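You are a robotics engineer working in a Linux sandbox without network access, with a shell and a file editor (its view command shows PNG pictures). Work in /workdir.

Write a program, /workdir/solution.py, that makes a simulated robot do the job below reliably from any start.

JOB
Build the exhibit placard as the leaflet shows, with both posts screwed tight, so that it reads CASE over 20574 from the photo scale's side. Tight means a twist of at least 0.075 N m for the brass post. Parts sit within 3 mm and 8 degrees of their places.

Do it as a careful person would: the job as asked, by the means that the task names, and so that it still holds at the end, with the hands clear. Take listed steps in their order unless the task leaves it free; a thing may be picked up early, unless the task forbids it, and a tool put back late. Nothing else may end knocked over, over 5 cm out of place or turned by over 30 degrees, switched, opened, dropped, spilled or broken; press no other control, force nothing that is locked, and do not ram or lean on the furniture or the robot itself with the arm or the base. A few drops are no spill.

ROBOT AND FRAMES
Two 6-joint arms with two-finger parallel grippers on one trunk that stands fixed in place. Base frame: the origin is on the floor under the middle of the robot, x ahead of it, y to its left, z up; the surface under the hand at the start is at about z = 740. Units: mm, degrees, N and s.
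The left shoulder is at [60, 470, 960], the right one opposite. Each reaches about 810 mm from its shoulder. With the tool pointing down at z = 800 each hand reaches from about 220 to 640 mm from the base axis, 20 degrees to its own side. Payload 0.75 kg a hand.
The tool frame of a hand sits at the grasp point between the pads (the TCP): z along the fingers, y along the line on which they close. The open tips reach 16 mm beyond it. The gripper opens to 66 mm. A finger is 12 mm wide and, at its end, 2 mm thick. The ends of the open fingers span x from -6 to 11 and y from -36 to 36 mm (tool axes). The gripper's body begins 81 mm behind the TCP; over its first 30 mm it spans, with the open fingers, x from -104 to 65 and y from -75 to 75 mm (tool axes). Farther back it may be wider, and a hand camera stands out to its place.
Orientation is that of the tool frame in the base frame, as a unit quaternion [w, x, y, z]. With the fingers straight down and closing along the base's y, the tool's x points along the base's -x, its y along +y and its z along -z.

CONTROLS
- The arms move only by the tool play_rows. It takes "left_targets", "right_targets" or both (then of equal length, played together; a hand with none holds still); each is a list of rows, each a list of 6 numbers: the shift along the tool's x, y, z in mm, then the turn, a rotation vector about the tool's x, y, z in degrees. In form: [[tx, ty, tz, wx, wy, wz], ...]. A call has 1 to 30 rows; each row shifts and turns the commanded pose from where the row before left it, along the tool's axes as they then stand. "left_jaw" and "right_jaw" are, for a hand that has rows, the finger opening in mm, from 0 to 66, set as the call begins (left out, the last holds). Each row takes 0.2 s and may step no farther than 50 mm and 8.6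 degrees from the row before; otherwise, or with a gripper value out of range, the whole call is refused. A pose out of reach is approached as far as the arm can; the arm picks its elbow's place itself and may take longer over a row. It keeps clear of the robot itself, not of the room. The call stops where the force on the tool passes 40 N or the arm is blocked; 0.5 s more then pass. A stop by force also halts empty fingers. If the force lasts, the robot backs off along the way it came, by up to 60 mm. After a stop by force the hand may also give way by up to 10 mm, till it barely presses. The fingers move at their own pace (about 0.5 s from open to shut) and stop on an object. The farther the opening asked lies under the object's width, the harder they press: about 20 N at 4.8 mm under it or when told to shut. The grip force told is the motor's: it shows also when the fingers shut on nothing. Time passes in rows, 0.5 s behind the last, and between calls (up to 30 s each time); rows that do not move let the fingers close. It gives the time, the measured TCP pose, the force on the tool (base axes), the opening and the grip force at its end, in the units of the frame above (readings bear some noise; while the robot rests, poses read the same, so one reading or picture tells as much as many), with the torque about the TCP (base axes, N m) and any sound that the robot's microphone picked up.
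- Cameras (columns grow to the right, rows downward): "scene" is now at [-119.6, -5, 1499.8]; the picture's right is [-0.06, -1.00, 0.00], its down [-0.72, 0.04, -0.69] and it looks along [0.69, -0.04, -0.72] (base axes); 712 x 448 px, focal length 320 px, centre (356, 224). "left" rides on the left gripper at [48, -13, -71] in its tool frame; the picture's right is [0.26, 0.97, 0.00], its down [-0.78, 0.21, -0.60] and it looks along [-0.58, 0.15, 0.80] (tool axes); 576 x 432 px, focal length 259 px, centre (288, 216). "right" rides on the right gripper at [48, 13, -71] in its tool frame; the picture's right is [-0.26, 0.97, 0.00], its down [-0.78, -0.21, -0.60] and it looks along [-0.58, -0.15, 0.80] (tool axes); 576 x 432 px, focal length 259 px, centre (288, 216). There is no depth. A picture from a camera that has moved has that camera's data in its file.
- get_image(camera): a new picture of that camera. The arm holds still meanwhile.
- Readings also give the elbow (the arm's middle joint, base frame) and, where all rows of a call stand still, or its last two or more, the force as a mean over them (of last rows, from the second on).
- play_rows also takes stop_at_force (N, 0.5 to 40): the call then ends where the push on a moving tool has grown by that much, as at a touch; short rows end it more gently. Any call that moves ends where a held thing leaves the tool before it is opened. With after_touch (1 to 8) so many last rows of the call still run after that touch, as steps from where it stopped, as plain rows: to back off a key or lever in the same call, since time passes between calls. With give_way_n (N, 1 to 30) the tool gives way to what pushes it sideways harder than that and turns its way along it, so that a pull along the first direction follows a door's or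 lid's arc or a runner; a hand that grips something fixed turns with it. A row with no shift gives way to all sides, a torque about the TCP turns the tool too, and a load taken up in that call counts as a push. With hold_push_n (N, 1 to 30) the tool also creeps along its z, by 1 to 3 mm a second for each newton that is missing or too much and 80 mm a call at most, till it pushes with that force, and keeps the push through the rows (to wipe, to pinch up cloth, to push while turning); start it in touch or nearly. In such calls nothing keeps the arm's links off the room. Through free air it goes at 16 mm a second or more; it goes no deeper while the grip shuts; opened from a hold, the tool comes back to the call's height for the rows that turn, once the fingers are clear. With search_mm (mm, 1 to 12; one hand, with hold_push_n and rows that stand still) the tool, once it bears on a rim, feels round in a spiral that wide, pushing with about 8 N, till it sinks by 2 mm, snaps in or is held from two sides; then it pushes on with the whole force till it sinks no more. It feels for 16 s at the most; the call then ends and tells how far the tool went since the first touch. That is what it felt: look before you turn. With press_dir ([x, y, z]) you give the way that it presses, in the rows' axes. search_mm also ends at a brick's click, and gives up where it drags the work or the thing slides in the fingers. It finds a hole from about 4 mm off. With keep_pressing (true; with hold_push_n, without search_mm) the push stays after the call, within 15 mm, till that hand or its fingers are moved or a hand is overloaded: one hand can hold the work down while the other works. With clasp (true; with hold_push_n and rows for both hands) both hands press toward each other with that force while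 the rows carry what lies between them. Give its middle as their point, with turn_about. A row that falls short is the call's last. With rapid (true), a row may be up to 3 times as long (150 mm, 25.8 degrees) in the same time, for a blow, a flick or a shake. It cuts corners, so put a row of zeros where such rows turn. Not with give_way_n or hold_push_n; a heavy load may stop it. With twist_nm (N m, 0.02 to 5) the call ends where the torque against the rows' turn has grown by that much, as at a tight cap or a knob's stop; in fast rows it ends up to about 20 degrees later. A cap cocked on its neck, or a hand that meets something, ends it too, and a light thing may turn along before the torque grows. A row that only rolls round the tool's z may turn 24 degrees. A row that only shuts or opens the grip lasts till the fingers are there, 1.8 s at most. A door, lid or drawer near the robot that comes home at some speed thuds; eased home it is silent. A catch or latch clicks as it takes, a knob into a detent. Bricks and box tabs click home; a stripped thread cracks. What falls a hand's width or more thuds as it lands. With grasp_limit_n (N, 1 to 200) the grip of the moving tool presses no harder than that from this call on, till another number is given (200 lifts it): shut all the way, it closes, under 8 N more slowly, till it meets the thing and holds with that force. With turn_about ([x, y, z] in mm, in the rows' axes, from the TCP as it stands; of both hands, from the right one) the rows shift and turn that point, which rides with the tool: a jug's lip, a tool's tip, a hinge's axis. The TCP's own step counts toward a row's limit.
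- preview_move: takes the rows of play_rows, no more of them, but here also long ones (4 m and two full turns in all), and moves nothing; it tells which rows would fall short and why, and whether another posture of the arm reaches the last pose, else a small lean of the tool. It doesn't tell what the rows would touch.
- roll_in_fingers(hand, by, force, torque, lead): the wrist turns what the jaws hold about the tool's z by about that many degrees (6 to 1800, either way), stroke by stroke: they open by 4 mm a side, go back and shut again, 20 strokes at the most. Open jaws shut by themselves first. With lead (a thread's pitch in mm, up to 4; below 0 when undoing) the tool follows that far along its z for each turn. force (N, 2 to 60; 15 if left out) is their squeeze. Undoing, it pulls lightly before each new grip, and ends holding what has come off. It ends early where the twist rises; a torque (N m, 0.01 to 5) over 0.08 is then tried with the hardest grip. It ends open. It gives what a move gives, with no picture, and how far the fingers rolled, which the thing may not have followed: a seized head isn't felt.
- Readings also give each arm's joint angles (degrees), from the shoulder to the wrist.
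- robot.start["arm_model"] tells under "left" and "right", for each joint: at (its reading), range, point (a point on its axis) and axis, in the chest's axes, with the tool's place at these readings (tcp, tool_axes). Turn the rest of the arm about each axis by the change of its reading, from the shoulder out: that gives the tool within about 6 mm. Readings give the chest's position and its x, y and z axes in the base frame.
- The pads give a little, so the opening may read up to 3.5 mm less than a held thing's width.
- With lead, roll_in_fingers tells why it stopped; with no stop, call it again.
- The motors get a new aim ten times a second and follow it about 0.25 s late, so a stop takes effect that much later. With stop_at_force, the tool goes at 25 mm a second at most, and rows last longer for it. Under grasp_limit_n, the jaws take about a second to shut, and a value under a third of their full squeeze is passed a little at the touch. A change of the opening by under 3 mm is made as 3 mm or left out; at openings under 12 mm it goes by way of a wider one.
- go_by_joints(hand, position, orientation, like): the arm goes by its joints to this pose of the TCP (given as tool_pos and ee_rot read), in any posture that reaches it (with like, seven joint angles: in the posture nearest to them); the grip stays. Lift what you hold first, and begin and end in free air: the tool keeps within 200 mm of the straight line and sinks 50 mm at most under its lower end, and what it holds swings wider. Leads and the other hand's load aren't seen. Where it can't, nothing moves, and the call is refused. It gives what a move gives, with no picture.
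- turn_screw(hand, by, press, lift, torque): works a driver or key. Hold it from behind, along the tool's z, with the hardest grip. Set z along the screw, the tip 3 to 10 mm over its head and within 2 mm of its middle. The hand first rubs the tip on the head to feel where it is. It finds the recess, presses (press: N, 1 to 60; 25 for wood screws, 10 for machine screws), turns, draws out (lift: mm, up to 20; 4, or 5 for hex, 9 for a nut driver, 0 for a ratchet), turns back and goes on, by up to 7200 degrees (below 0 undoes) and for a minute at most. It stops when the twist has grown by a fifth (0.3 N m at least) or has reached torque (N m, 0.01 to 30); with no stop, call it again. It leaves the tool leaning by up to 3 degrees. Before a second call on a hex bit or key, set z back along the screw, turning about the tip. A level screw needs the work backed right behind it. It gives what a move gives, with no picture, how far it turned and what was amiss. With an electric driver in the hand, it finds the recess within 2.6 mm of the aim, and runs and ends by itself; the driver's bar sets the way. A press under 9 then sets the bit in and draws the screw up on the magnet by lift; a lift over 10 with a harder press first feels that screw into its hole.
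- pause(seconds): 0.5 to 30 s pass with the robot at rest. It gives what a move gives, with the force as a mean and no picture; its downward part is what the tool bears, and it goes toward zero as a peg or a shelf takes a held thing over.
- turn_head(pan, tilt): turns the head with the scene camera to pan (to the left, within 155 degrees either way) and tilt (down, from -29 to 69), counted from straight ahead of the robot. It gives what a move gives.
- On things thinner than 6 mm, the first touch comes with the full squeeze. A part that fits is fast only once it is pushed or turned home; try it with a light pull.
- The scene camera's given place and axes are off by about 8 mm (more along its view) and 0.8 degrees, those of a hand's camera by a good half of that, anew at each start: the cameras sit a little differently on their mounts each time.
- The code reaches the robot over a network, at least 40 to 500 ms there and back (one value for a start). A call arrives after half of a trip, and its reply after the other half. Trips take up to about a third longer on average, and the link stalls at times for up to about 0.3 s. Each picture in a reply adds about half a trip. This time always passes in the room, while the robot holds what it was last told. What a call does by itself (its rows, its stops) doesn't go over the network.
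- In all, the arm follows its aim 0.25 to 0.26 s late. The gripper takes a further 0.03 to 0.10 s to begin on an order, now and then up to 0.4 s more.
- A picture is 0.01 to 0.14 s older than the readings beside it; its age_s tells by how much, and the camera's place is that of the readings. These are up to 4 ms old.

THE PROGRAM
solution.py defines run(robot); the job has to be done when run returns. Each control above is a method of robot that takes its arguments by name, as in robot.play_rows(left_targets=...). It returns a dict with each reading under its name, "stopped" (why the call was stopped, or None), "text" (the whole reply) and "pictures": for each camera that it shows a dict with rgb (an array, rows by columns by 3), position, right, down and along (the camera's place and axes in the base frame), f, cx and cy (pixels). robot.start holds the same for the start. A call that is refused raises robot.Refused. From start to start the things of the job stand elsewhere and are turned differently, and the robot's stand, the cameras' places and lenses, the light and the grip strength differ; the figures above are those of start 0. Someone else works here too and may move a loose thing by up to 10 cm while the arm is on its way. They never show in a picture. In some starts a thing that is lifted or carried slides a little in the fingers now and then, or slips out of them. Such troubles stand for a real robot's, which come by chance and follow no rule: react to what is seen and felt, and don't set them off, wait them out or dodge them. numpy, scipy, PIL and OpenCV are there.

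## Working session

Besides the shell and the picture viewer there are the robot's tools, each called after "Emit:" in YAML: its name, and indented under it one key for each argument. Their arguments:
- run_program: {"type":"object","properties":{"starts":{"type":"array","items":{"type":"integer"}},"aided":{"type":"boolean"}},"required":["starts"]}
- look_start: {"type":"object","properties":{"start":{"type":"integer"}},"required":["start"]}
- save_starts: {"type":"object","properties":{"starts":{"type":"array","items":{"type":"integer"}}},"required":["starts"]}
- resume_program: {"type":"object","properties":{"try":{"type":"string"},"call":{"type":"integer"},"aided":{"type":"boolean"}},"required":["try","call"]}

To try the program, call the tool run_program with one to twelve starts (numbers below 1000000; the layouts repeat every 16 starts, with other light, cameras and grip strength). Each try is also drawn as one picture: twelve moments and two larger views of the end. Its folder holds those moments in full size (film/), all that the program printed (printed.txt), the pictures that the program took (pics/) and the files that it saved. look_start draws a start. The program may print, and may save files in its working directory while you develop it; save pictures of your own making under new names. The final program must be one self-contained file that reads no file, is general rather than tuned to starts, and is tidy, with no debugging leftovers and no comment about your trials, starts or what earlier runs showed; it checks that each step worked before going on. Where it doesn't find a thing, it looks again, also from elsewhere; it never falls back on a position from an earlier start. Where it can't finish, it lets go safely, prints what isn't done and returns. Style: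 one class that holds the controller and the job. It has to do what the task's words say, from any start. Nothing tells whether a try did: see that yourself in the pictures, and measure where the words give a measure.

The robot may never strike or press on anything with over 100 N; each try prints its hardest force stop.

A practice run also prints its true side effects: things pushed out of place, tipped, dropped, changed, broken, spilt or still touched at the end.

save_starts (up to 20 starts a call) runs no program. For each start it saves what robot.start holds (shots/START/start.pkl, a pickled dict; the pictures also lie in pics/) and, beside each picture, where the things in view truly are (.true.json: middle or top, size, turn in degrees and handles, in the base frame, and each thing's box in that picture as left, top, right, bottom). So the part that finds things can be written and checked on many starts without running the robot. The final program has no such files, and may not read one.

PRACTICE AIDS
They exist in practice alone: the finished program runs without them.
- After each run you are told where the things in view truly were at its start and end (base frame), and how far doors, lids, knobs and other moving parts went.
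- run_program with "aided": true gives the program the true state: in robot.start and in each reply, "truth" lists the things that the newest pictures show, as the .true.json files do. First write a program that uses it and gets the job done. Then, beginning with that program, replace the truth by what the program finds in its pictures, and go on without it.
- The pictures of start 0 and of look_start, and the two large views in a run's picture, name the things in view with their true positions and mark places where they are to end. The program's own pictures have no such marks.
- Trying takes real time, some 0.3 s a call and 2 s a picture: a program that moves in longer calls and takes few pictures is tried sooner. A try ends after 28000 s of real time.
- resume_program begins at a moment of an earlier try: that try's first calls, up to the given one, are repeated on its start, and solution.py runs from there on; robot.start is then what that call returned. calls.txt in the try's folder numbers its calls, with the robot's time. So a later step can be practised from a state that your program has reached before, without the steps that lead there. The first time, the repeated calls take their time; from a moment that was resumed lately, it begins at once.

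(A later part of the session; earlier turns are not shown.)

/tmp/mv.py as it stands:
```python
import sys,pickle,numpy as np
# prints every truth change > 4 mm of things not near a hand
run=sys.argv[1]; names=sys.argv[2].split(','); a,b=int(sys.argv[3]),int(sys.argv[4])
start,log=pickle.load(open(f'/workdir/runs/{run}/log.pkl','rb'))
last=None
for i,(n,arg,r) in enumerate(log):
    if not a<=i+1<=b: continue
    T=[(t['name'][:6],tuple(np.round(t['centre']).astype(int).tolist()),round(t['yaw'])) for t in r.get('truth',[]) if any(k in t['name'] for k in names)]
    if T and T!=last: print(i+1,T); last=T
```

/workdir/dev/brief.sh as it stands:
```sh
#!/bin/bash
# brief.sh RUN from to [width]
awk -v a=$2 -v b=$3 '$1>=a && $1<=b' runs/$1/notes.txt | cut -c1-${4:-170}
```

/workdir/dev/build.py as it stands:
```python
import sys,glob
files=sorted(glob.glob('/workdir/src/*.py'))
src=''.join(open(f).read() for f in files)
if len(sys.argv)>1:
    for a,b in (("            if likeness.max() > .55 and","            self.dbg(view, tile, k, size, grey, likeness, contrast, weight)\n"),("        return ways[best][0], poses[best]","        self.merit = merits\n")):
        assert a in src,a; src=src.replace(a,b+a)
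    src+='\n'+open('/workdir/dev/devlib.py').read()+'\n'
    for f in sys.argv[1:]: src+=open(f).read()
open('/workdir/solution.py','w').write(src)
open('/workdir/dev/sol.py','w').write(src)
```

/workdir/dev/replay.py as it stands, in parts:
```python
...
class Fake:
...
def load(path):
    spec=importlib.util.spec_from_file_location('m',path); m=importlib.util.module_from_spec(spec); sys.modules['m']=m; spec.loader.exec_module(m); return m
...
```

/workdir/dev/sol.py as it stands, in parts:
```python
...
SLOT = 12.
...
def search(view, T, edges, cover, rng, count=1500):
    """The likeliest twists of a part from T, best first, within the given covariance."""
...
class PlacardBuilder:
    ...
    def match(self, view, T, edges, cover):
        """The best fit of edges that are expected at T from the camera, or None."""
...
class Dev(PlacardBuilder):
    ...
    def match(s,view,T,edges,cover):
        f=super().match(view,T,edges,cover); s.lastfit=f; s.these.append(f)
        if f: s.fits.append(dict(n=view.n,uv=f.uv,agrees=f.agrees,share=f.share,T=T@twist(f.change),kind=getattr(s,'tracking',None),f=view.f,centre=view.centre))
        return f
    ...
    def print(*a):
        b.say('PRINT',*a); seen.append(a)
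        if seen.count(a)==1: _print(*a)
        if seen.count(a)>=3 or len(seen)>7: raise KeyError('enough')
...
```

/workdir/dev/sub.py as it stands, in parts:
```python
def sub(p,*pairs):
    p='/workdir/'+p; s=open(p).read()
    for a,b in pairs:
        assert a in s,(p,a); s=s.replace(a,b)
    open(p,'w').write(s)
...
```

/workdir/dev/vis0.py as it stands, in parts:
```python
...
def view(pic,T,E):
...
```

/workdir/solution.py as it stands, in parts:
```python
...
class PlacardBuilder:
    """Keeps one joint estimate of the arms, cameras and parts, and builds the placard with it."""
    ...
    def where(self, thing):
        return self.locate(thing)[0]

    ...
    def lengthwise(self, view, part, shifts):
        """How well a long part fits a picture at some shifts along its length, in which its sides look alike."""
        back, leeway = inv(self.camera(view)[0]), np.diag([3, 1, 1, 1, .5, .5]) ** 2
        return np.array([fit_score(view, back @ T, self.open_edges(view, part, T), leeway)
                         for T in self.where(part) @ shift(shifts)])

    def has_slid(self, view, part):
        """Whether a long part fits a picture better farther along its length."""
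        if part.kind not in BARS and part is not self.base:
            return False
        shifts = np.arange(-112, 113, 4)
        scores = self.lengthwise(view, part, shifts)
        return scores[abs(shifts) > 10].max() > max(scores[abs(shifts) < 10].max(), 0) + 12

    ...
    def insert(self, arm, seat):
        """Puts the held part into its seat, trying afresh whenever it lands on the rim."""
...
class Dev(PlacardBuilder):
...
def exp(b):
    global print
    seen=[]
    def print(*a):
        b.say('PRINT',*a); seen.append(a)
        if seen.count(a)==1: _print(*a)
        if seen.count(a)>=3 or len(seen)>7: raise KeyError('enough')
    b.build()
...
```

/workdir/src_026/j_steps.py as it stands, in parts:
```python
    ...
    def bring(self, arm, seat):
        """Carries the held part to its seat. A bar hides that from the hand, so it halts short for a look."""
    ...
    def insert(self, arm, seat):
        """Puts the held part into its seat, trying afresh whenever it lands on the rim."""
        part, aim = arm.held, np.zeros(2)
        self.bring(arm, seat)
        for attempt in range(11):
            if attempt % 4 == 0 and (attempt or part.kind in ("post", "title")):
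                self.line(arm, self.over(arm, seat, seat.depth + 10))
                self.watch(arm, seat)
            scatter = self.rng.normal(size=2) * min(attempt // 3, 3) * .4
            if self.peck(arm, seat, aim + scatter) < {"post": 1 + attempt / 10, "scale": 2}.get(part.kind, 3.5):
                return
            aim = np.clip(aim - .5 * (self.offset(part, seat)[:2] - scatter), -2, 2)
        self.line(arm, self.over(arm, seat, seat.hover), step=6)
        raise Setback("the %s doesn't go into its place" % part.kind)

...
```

View /workdir/v/a.png

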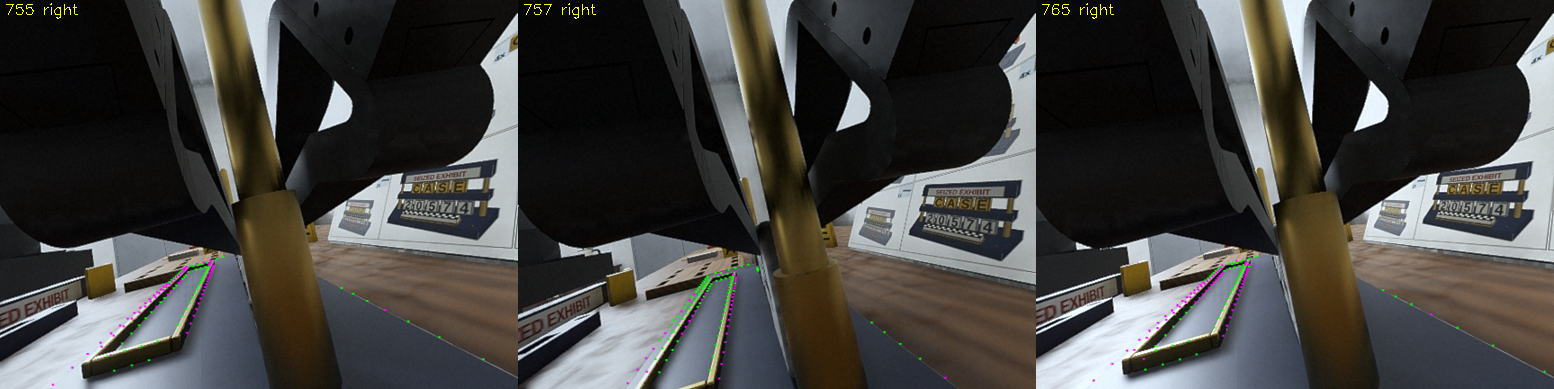

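```bash
cd /workdir && cat dev/replay.py dev/show.py dev/calls.py; dev/brief.sh 026_start84 718 743 | cut -c1-150
```

```text
"""replay.py RUN N -> runs the run's own solution on its log up to call N; pickles the builder's state to /tmp/state_RUN_N.pkl"""
import sys,pickle,os,importlib.util,numpy as np
class Stop(BaseException): pass
class Fake:
    class Refused(Exception): pass
    def __init__(s,start,log,n): s.start=start; s.log=log; s.i=0; s.n=n
    def __getattr__(s,name):
        def g(**a):
            if s.i>=s.n or s.i>=len(s.log): raise Stop()
            nm,args,r=s.log[s.i]; s.i+=1
            if nm!=name: print('DIVERGED at',s.i,nm,name); raise Stop()
            if 'refused' in r: raise s.Refused(r['refused'])
            return r
        return g
def load(path):
    spec=importlib.util.spec_from_file_location('m',path); m=importlib.util.module_from_spec(spec); sys.modules['m']=m; spec.loader.exec_module(m); return m
def state(run,n,code=None):
    """The builder at call n of a run; with `code`, as an instance of that file's Dev."""
    f='/tmp/state_%s_%d.pkl'%(run,n); d='/workdir/runs/'+run
    if not os.path.exists(f):
        m=load(d+'/solution.py'); start,log=pickle.load(open(d+'/log.pkl','rb'))
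        b=m.Dev(Fake(start,log,n))
        try: m.exp(b)
        except (Stop,KeyError): pass
        for p in b.parts: p.shape='BARE' if p.shape is m.BARE_POST else p.kind
        st={k:v for k,v in b.__dict__.items() if k not in('robot','fits','glyphs','these','lastfit')}
        pickle.dump(st,open(f,'wb'))
    m=load(code or '/workdir/dev/sol.py'); st=pickle.load(open(f,'rb'))
    b=m.Dev.__new__(m.Dev); b.__dict__.update(st); b.fits=[];b.glyphs=[];b.these=[];b.lastfit=None
    b.robot=m.Record(log=[],notes=[],Refused=Fake.Refused)
    for p in b.parts: p.shape=m.BARE_POST if p.shape=='BARE' else m.SHAPES[p.kind]
    return m,b
if __name__=='__main__': state(sys.argv[1],int(sys.argv[2]))
# python3 dev/show.py RUN n1,n2,.. | a-b  [cols] [scale]: pictures with their fits
import sys,pickle,numpy as np,cv2
run=sys.argv[1]; st,log=pickle.load(open(f'/workdir/runs/{run}/log.pkl','rb')); fits=pickle.load(open(f'/workdir/runs/{run}/fits.pkl','rb'))
if '-' in sys.argv[2]: a,b=map(int,sys.argv[2].split('-')); ns=[n for n in range(a,min(b,len(log))+1) if log[n-1][0]=='get_image']
else: ns=list(map(int,sys.argv[2].split(',')))
cols=int(sys.argv[3]) if len(sys.argv)>3 else 3; k=float(sys.argv[4]) if len(sys.argv)>4 else 1; ims=[]
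for n in ns:
    name,a,r=log[n-1]; im=cv2.resize(r['pictures'][a['camera']]['rgb'][:,:,::-1],None,fx=k,fy=k,interpolation=cv2.INTER_CUBIC)
    for f in fits:
        if f['n']==n and len(sys.argv)<6:
            for u,i in zip(((f['uv']+.5)*k-.5)[::1 if k>=1 else 2],f['agrees'][::1 if k>=1 else 2]): cv2.circle(im,tuple(np.round(u*8).astype(int).tolist()),4,(0,255,0) if i else (255,0,255),-1,cv2.LINE_AA,3)
    if a['camera']!='scene': im=np.ascontiguousarray(im[::-1,::-1])
    cv2.putText(im,f"{n} {a['camera']}",(4,14),0,.5,(0,255,255)); ims.append(im)
h=max(i.shape[0] for i in ims); w=max(i.shape[1] for i in ims); W=np.zeros((h*((len(ims)+cols-1)//cols),w*min(cols,len(ims)),3),np.uint8)
for i,im in enumerate(ims): W[i//cols*h:,i%cols*w:][:im.shape[0],:im.shape[1]]=im
cv2.imwrite('/workdir/v/a.png',W); print(ns)
# python3 dev/calls.py RUN a b hand
import sys,pickle,numpy as np
np.set_printoptions(precision=1,suppress=True,linewidth=200)
st,log=pickle.load(open(f'/workdir/runs/{sys.argv[1]}/log.pkl','rb'))
for n in range(int(sys.argv[2]),min(int(sys.argv[3]),len(log))+1):
    name,a,r=log[n-1]
    if name!='play_rows': print(n,name,a if name!='go_by_joints' else '',r.get('refused','')); continue
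    h='left' if 'left_targets' in a else 'right'; R=np.array(a[h+'_targets'])
    print(n,h[0],len(R),R.sum(0),a.get(h+'_jaw',''),'pos',np.array(r[h+'_tool_pos']),'q',np.delete(r[h+'_joint angles'],2),'F',np.array(r[h+'_force']),'gap',r[h+'_finger_gap'],r['stopped'] or '')
718 PLAN number 13 right w 12 pad [ 9.  0. 43.] lean -60 off 0 take 3.1 give 4.0 
718 >> pick ('number', 13) t=1296
721    track r number 13 True  0.54 n49 s2 [-2.1  1.6 -0.6  0.2  0.   2.5] 0.54 n49 s1 [-2.4  1.6 -0.8  0.2 -0.   2.5]
723    track r number 13 True STRAYED 0.49 n44 s9 [ 0.5 -1.4  0.7  0.1  0.1 -0.7] 0.71 n64 s1 [ 0.3 -1.1  0.5 -0.  -0.  -3.2]
728    track r number 13 True  0.52 n32 s3 [ 0.6 -0.1 -0.4 -0.1 -0.2  0.9] 0.64 n42 s3 [ 0.1 -0.4  8.7 -0.2  6.6  0.4]
731    track r base 0 True  0.84 n142 s1 [-0.3 -0.5 -0.9  0.1 -0.1 -0.1] 0.87 n149 s1 [-2.  -0.7 -1.3  0.1 -0.1 -0.1]
734    track r base 0 True  0.68 n167 s1 [ 0.2 -0.4  0.4  0.1 -0.1  0.1] 0.68 n166 s0 [ 0.5 -0.4  0.4  0.1 -0.1  0.1]
743    track r base 0 True  0.46 n127 s1 [-0.4  0.1 -0.4  0.1 -0.2 -0. ] 0.46 n129 s1 [-0.6 -0.  -0.5  0.2 -0.2  0. ]
743    truth [545.0, -41.0, 777.0] yaw -92.0 tilt 1 [752.0, 802.0] est [545.62 -43.16 780.25] -92 1
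743 PECK number 3.6 aim [0. 0.] hover [-0.14  0.04 15.33] seen [-1.65  1.82  3.3   0.1   0.84  0.37] F [-6.3 -6.6  7.5]
```

```bash
cd /workdir && cat > /tmp/seen.py <<'EOF'
import glob,collections,re
C=collections.Counter()
for f in sorted(glob.glob('runs/02[56]_*/notes.txt')):
    L=[l.split() for l in open(f)]
    for i,l in enumerate(L):
        if len(l)>3 and l[1]=='PECK':
            k=l[2]; n=l[0]
            tr=[m for m in L[max(0,i-8):i] if len(m)>5 and m[1]=='track' and m[3]==k and int(n)-int(m[0])<2]
            s='True' if any(m[5]=='True' for m in tr) else 'False' if tr else 'None'
            C[k,s,float(l[3])<3.5]+=1
            if s!='True': C[f[5:16],k,s]+=1
for k,v in sorted(C.items(),key=str): print(k,v)
EOF
python3 /tmp/seen.py; dev/brief.sh 026_start84 923 1000 | grep -v "track . base" | cut -c1-170
```

```text
('025_start64', 'letter', 'None') 2
('025_start64', 'number', 'None') 3
('025_start65', 'letter', 'None') 3
('025_start65', 'number', 'None') 5
('025_start66', 'letter', 'None') 1
('025_start66', 'number', 'None') 1
('025_start67', 'letter', 'None') 1
('025_start67', 'number', 'None') 2
('025_start68', 'number', 'None') 3
('025_start69', 'letter', 'None') 3
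('025_start69', 'number', 'None') 4
('025_start70', 'letter', 'None') 3
('025_start70', 'number', 'None') 1
('025_start71', 'letter', 'None') 3
('025_start71', 'number', 'None') 3
('025_start71', 'title', 'False') 2
('025_start72', 'letter', 'None') 4
('025_start72', 'number', 'None') 3
('025_start72', 'title', 'False') 1
('025_start73', 'number', 'None') 2
('025_start74', 'letter', 'None') 3
('025_start74', 'number', 'None') 5
('025_start75', 'letter', 'None') 3
('025_start75', 'number', 'None') 4
('026_start76', 'letter', 'None') 1
('026_start76', 'number', 'None') 2
('026_start77', 'letter', 'None') 1
('026_start77', 'number', 'None') 1
('026_start78', 'number', 'None') 1
('026_start79', 'number', 'None') 1
('026_start80', 'letter', 'None') 2
('026_start80', 'number', 'None') 3
('026_start81', 'letter', 'None') 2
('026_start83', 'letter', 'None') 1
('026_start83', 'number', 'None') 3
('026_start84', 'letter', 'None') 1
('026_start84', 'number', 'None') 12
('026_start87', 'letter', 'None') 5
('026_start87', 'number', 'None') 3
('026_start88', 'letter', 'None') 1
('026_start88', 'number', 'None') 2
('026_start89', 'letter', 'None') 3
('026_start89', 'number', 'None') 4
('026_start90', 'number', 'None') 1
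('letter', 'None', False) 4
('letter', 'None', True) 39
('letter', 'True', False) 12
('letter', 'True', True) 49
('number', 'None', False) 14
('number', 'None', True) 55
('number', 'True', False) 23
('number', 'True', True) 64
('post', 'True', True) 58
('rail', 'True', False) 3
('rail', 'True', True) 22
('scale', 'True', False) 2
('scale', 'True', True) 26
('title', 'False', False) 1
('title', 'False', True) 2
('title', 'True', False) 16
('title', 'True', True) 19
923    track r number 13 True  1.00 n62 s0 [-0.5  0.1 -0.1  0.   0.4  0.2]
923    track r number 14 True  0.97 n56 s1 [ 0.4 -1.1  0.4  0.4  0.6 -0. ]
923    track r number 16 True  1.00 n60 s2 [ 0.8 -1.  -0.6 -2.1  0.1  0.5]
923 >> put ('rail', 1) t=1638
923 PLAN rail 1 left w 24 pad [ 0.  0. 15.] lean -35 off 0 take 2.0 give 1.5 
923 >> pick ('rail', 1) t=1638
927    track l rail 1 True  1.00 n251 s1 [-1.1  0.4 -0.6  0.   0.2  0.2]
929    track l rail 1 True  0.97 n241 s1 [ 0.2  0.2 -0.4 -0.1 -0.1  0.1]
933    track l rail 1 True  0.94 n210 s1 [ 0.3  0.1 -0.7 -0.2 -0.4  0. ]
936    track l rail 1 True  0.96 n215 s0 [-0.   0.   0.  -0.1 -0.  -0. ]
938    track l rail 1 True  0.96 n213 s0 [ 0.1 -0.  -0.1 -0.1  0.  -0. ]
940    track l rail 1 True  0.95 n211 s0 [ 0.  -0.   0.  -0.1 -0.  -0. ]
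949    track l rail 1 True  0.96 n213 s0 [-0.  -0.   0.  -0.1  0.  -0. ]
957    track l rail 1 True  0.98 n198 s0 [ 0.  -0.  -0.  -0.1  0.  -0. ]
957    truth [548.0, 53.0, 870.0] yaw -92.0 tilt 1 [860.0, 879.0] est [549.6   50.26 869.53] -93 0
957 PECK rail 54.8 aim [0. 0.] hover [-0.91 -0.4  84.17] seen [ 0.72  1.5  54.56  0.02 -0.1  -0.21] F [ 2.5 -0.5  1. ]
959    track l rail 1 True  0.96 n214 s0 [-0.  -0.  -0.  -0.1  0.   0. ]
968    track l rail 1 True STRAYED 0.48 n107 s5 [ 0.1 -0.   0.  -0.   0.7 -0.1] 0.92 n208 s0 [-0.6 -0.1  0.3 -0.2  3.2 -0.1]
968    truth [546.0, 54.0, 886.0] yaw -92.0 tilt 4 [868.0, 904.0] est [547.67  51.69 886.45] -92 3
968 PECK rail 79.1 aim [-0.36 -0.75] hover [ 0.   -0.72 87.34] seen [-1.15 -0.46 71.5   0.09  3.18 -0.1 ] F [ 3.  -1.3  2.1]
970    track l rail 1 True  0.91 n205 s36 [-0.2 -0.1  0.  -0.1  2.   0.3]
976    track l rail 1 True  0.96 n214 s2 [ 0.  -0.  -0.  -0.1  0.4  0.1]
983    track l rail 1 True  0.94 n191 s0 [-0.1 -0.1  0.  -0.   0.2  0. ]
990    track l rail 1 True  0.91 n186 s0 [-0.1 -0.1  0.  -0.1  0.1  0. ]
999    track l rail 1 True  0.92 n188 s1 [-0.1 -0.1  0.  -0.1  0.3 -0. ]
999    truth [548.0, 53.0, 815.0] yaw -92.0 tilt 1 [806.0, 825.0] est [549.53  51.05 815.45] -92 0
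999 PECK rail 0.9 aim [ 0.21 -0.52] hover [ 0.39 -1.   85.95] seen [-0.09  1.4   0.48 -0.25 -0.19 -0.19] F [-2.2  3.8  6. ]
```

```bash
cd /workdir && cat > /tmp/pk.py <<'EOF'
import glob,collections,re
import numpy as np
rows=[]
for f in sorted(glob.glob('runs/02[2-6]_*/notes.txt')):
    L=open(f).read().split('\n'); k=collections.Counter()
    for i,l in enumerate(L):
        w=l.split()
        if len(w)>3 and w[1]=='PECK' and w[2] in('number','letter') and 'truth' in L[i-1] and re.match(r'-?[\d.]+$',w[3]):
            m=re.search(r'tilt (\S+) \[(\S+), (\S+)\]',L[i-1]); 
            if not m: continue
            seat=752 if w[2]=='number' else 812
            rows.append((float(w[3]),float(m[3])-50-seat,float(m[2])-seat,float(m[1]),f[5:16],w[0]))
E=np.array([r[:2] for r in rows])
for a,b in ((-9,2),(2,3.5),(3.5,5),(5,6.5),(6.5,8),(8,10),(10,40)):
    s=E[(E[:,0]>=a)&(E[:,0]<b),1]; print(a,b,len(s),np.histogram(s,[-99,1.5,3.5,6,9,999])[0])
for r in rows:
    if 3.5<=r[0]<8: print(r)
EOF
python3 /tmp/pk.py
```

```text
-9 2 369 [362   7   0   0   0]
2 3.5 4 [1 2 1 0 0]
3.5 5 3 [2 0 1 0 0]
5 6.5 5 [3 1 0 0 1]
6.5 8 4 [0 4 0 0 0]
8 10 19 [ 1  1  0  1 16]
10 40 119 [ 0 29  2  0 88]
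(5.1, 0.0, 0.0, 0.0, '023_start34', '556')
(5.1, 37.0, 24.0, 49.0, '023_start36', '692')
(7.8, 3.0, 12.0, 91.0, '023_start36', '775')
(7.5, 2.0, 12.0, 91.0, '023_start36', '785')
(7.4, 2.0, 12.0, 90.0, '023_start36', '796')
(7.5, 3.0, 12.0, 91.0, '023_start36', '804')
(3.6, 4.0, 0.0, 6.0, '023_start36', '1377')
(5.5, 1.0, 0.0, 1.0, '026_start78', '803')
(5.2, 0.0, 0.0, 1.0, '026_start78', '832')
(3.6, 0.0, 0.0, 1.0, '026_start84', '743')
(3.5, 0.0, 0.0, 0.0, '026_start84', '755')
(5.0, 2.0, 0.0, 2.0, '026_start84', '788')
```

```bash
cd /workdir && cat > /tmp/hs.py <<'EOF'
import sys,os; os.environ['OMP_NUM_THREADS']=os.environ['OPENBLAS_NUM_THREADS']='1'; sys.path.insert(0,'/workdir/dev')
import replay,pickle,numpy as np
run,n=sys.argv[1],int(sys.argv[2]); d='/workdir/runs/'+run
m=replay.load(d+'/solution.py'); start,log=pickle.load(open(d+'/log.pkl','rb'))
b=m.Dev(replay.Fake(start,log,n))
def hs(s,view,part):
    r=m.PlacardBuilder.has_slid(s,view,part)
    if view.arm and part.kind in m.BARS:
        sh=np.arange(-112,113,4); sc=s.lengthwise(view,part,sh); far=np.where(abs(sh)>10,sc,-999)
        print(view.n,part.kind,r,'near',sc[abs(sh)<10].max(),'far',far.max(),'at',sh[far.argmax()],sc[::2] if r else '',flush=True)
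    return r
m.Dev.has_slid=hs
try: m.exp(b)
except (replay.Stop,KeyError): pass
EOF
(python3 /tmp/hs.py 026_start88 760 > /tmp/h88 2>&1 &); python3 /tmp/hs.py 026_start89 860; sleep 5; cat /tmp/h88; dev/brief.sh 026_start89 812 826 | cut -c1-150;  python3 /tmp/mv.py 026_start89 title 1 840; dev/brief.sh 026_start89 479 483;dev/brief.sh 026_start80 444 449
```

```text
62 title False near 324 far 268 at 12 
64 title False near 298 far 239 at 20 
Setback: the number is not where it was.
544 title False near 136 far 125 at -12 
546 title False near 126 far 126 at -92 
614 rail False near 185 far 135 at -48 
616 rail False near 110 far 56 at -48 
Setback: the title is not where it was.
833 title False near 110 far 99 at 16 
835 title False near 119 far 101 at 16 
850 title False near 113 far 101 at 12 
852 title False near 54 far 47 at 12 
Setback: the rail is not where it was.
523 rail False near 248 far 188 at -12 
525 rail False near 234 far 161 at -12 
712 title True near 103 far 116 at -16 [-36 -28 -22  -4   2  18  34  48  55  68  77  87 116 103  99  97  90  85  94  89  81  78  82  79  75  78  77  71  72]
Setback: the title is not where it was.
727 title False near 146 far 124 at 28 
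729 title False near 128 far 128 at 12 
813    track r base 0 True  0.75 n96 s2 [ 1.1  1.5  0.7  0.1 -0.2 -0.1] 0.77 n99 s0 [ 0.9  1.7  0.1 -0.1 -0.2 -0. ]
813    track r letter 8 True  0.83 n48 s1 [ 0.5  1.6 -1.6 -0.8  0.3 -0.1]
813    track r letter 11 True  0.89 n55 s1 [ 0.8 -0.7 -0.4  0.4  0.3  0. ]
815    track r base 0 True  0.63 n77 s1 [ 0.6  0.   0.4 -0.  -0.1 -0.1] 0.65 n80 s0 [ 0.8  0.   0.3 -0.1 -0.  -0. ]
815    track r letter 9 True  0.97 n56 s0 [-0.1 -0.  -1.   0.2  0.1 -0. ]
815    track r letter 10 True  0.93 n52 s2 [ 0.   0.5 -2.1  0.4  0.7 -0. ]
815 >> put ('title', 2) t=1577
815 PLAN title 2 left w 22 pad [ 0.  0. 25.] lean 35 off 0 take 1.2 give 1.5 
815 >> pick ('title', 2) t=1577
818    track l title 2 False  - 0.14 n18 s24 [ 20.5 -21.7   0.1  -0.1  -0.1  14.4]
818 PRINT Setback: the title is not where it was.
818 >> recover t=1587
818 >> survey t=1587
820    track s base 0 True  0.98 n315 s2 [ 0.3  0.6  0.5 -0.3  0.1 -0.3]
820    track s leaflet 3 True  0.83 n156 s1 [-0.2 -0.9  1.2  0.1 -0.1  0. ]
820    track s scale 4 True  0.98 n267 s0 [ 0.1 -0.2 -0.4  0.  -0.1  0. ]
820    track s block 5 True  0.91 n278 s0 [ 0.  -0.2 -0.6 -0.2  0.  -0. ]
820    track s title 2 True  0.98 n344 s4 [-1.8 -5.1 -0.  -1.5 -0.5  0.3]
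820 ADOPT s title 2 True [441. 573. 740.] 168 0  [0.75 0.61] share 0.98
822    track l title 2 True  0.91 n297 s1 [-0.8 -0.9 -0.5 -0.3 -0.1  0.1]
825    track l title 2 True  0.81 n284 s1 [ 0.1  0.9 -0.7  0.1  0.1 -0. ] 0.82 n286 s1 [ 0.2  0.9 -0.8  0.   0.2  0. ]
1 [('title ', (615, -53, 758), 88)]
66 [('title ', (615, -55, 761), 87)]
67 [('title ', (618, 105, 761), 87)]
68 [('title ', (617, 105, 761), 87)]
69 [('title ', (622, 105, 758), 88)]
70 [('title ', (621, 105, 758), 88)]
550 [('title ', (623, 105, 761), 87)]
551 [('title ', (621, 107, 815), 87)]
553 [('title ', (580, 362, 872), 31)]
554 [('title ', (466, 512, 784), -12)]
556 [('title ', (466, 512, 767), -11)]
557 [('title ', (463, 512, 758), -11)]
666 [('title ', (449, 574, 758), -12)]
837 [('title ', (449, 575, 758), -12)]
838 [('title ', (446, 574, 815), -12)]
839 [('title ', (446, 575, 815), -12)]
840 [('title ', (380, 148, 957), -68)]
479 >> confirm ('number', 16) t=994
480    track l number 16 True  1.00 n43 s1 [-1.  -0.9  0.3 -0.3 -0.  -0.2]
480    truth [480.0, -38.0, 777.0] yaw -88.0 tilt 0 [752.0, 802.0] est [479.4  -35.67 777.31] -88 1
480 PUT number [ 1.05  0.33  0.36 -0.64 -0.65 -0.  ]
480 >> put ('number', 15) t=994
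480 PLAN number 15 left w 12 pad [ 0.  0. 38.] lean -10 off 0 take 0.0 give inf station [ 255. -102.  740.] -76 0
480 >> pick ('number', 15) t=994
482    track l number 15 False  0.37 n33 s35 [-0.1  8.3  0.7  1.   0.   0.3] 0.49 n44 s3 [-3.9  8.8  0.1 -0.2  0.  -2.4]
482 PRINT Setback: the number is not where it was.
482 >> recover t=1001
482 >> survey t=1001
444 >> confirm ('number', 16) t=908
445    track l number 16 True  1.00 n41 s2 [-0.4 -1.7  0.2 -0.9 -0.2 -0.7]
445    truth [471.0, 23.0, 777.0] yaw -97.0 tilt 0 [752.0, 802.0] est [471.09  22.39 776.81] -97 1
445 PUT number [ 0.57  0.05 -0.14 -0.85 -0.32 -0.79]
445 >> put ('number', 12) t=908
445 PLAN number 12 left w 12 pad [ 0.  0. 38.] lean -30 off 0 take 0.4 give 1.2 
445 >> pick ('number', 12) t=908
448    track l number 12 False  0.47 n42 s0 [-0.5  0.3 -0.5 -0.   0.1  0.2] 0.47 n42 s0 [-0.6  0.3 -0.5 -0.   0.   0.2]
448 PRINT Setback: the number is not where it was.
448 >> recover t=921
448 >> survey t=921
```

```bash
cd /workdir && python3 - <<'EOF'
import sys; sys.path.insert(0,'dev')
from sub import sub
sub('src/j_steps.py',("""        part, aim = arm.held, np.zeros(2)
        self.bring(arm, seat)
        for attempt in range(11):
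            if attempt % 4 == 0 and (attempt or part.kind in ("post", "title")):
""","""        part, aim = arm.held, np.zeros(2)
        home = {"post": 1, "scale": 2, "rail": 3.5, "title": 3.5}.get(part.kind, SLOT / 2)
        self.bring(arm, seat)
        for attempt in range(11):
            if attempt % 4 == (0 if part.kind in ("post", "title") else 2):
"""),("""< {"post": 1 + attempt / 10, "scale": 2}.get(part.kind, 3.5):""","""< home + attempt / 10:"""))
EOF
python3 dev/build.py dev/e12.py dev/e13.py && cp -r src src_027 && python3 -c "import sys; sys.path.insert(0,'dev'); import sol" && grep -n "def insert" -A18 src/j_steps.py
```

```text
22:    def insert(self, arm, seat):
23-        """Puts the held part into its seat, trying afresh whenever it lands on the rim."""
24-        part, aim = arm.held, np.zeros(2)
25-        home = {"post": 1, "scale": 2, "rail": 3.5, "title": 3.5}.get(part.kind, SLOT / 2)
26-        self.bring(arm, seat)
27-        for attempt in range(11):
28-            if attempt % 4 == (0 if part.kind in ("post", "title") else 2):
29-                self.line(arm, self.over(arm, seat, seat.depth + 10))
30-                self.watch(arm, seat)
31-            scatter = self.rng.normal(size=2) * min(attempt // 3, 3) * .4
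32-            if self.peck(arm, seat, aim + scatter) < home + attempt / 10:
33-                return
34-            aim = np.clip(aim - .5 * (self.offset(part, seat)[:2] - scatter), -2, 2)
35-        self.line(arm, self.over(arm, seat, seat.hover), step=6)
36-        raise Setback("the %s doesn't go into its place" % part.kind)
37-
38-    def draw_forward(self, arm, seat):
39-        """Slides the scale's front edge up to the frame, so that its back edge has room to drop in."""
40-        for pull in (2.5, 4, 5.5):
```

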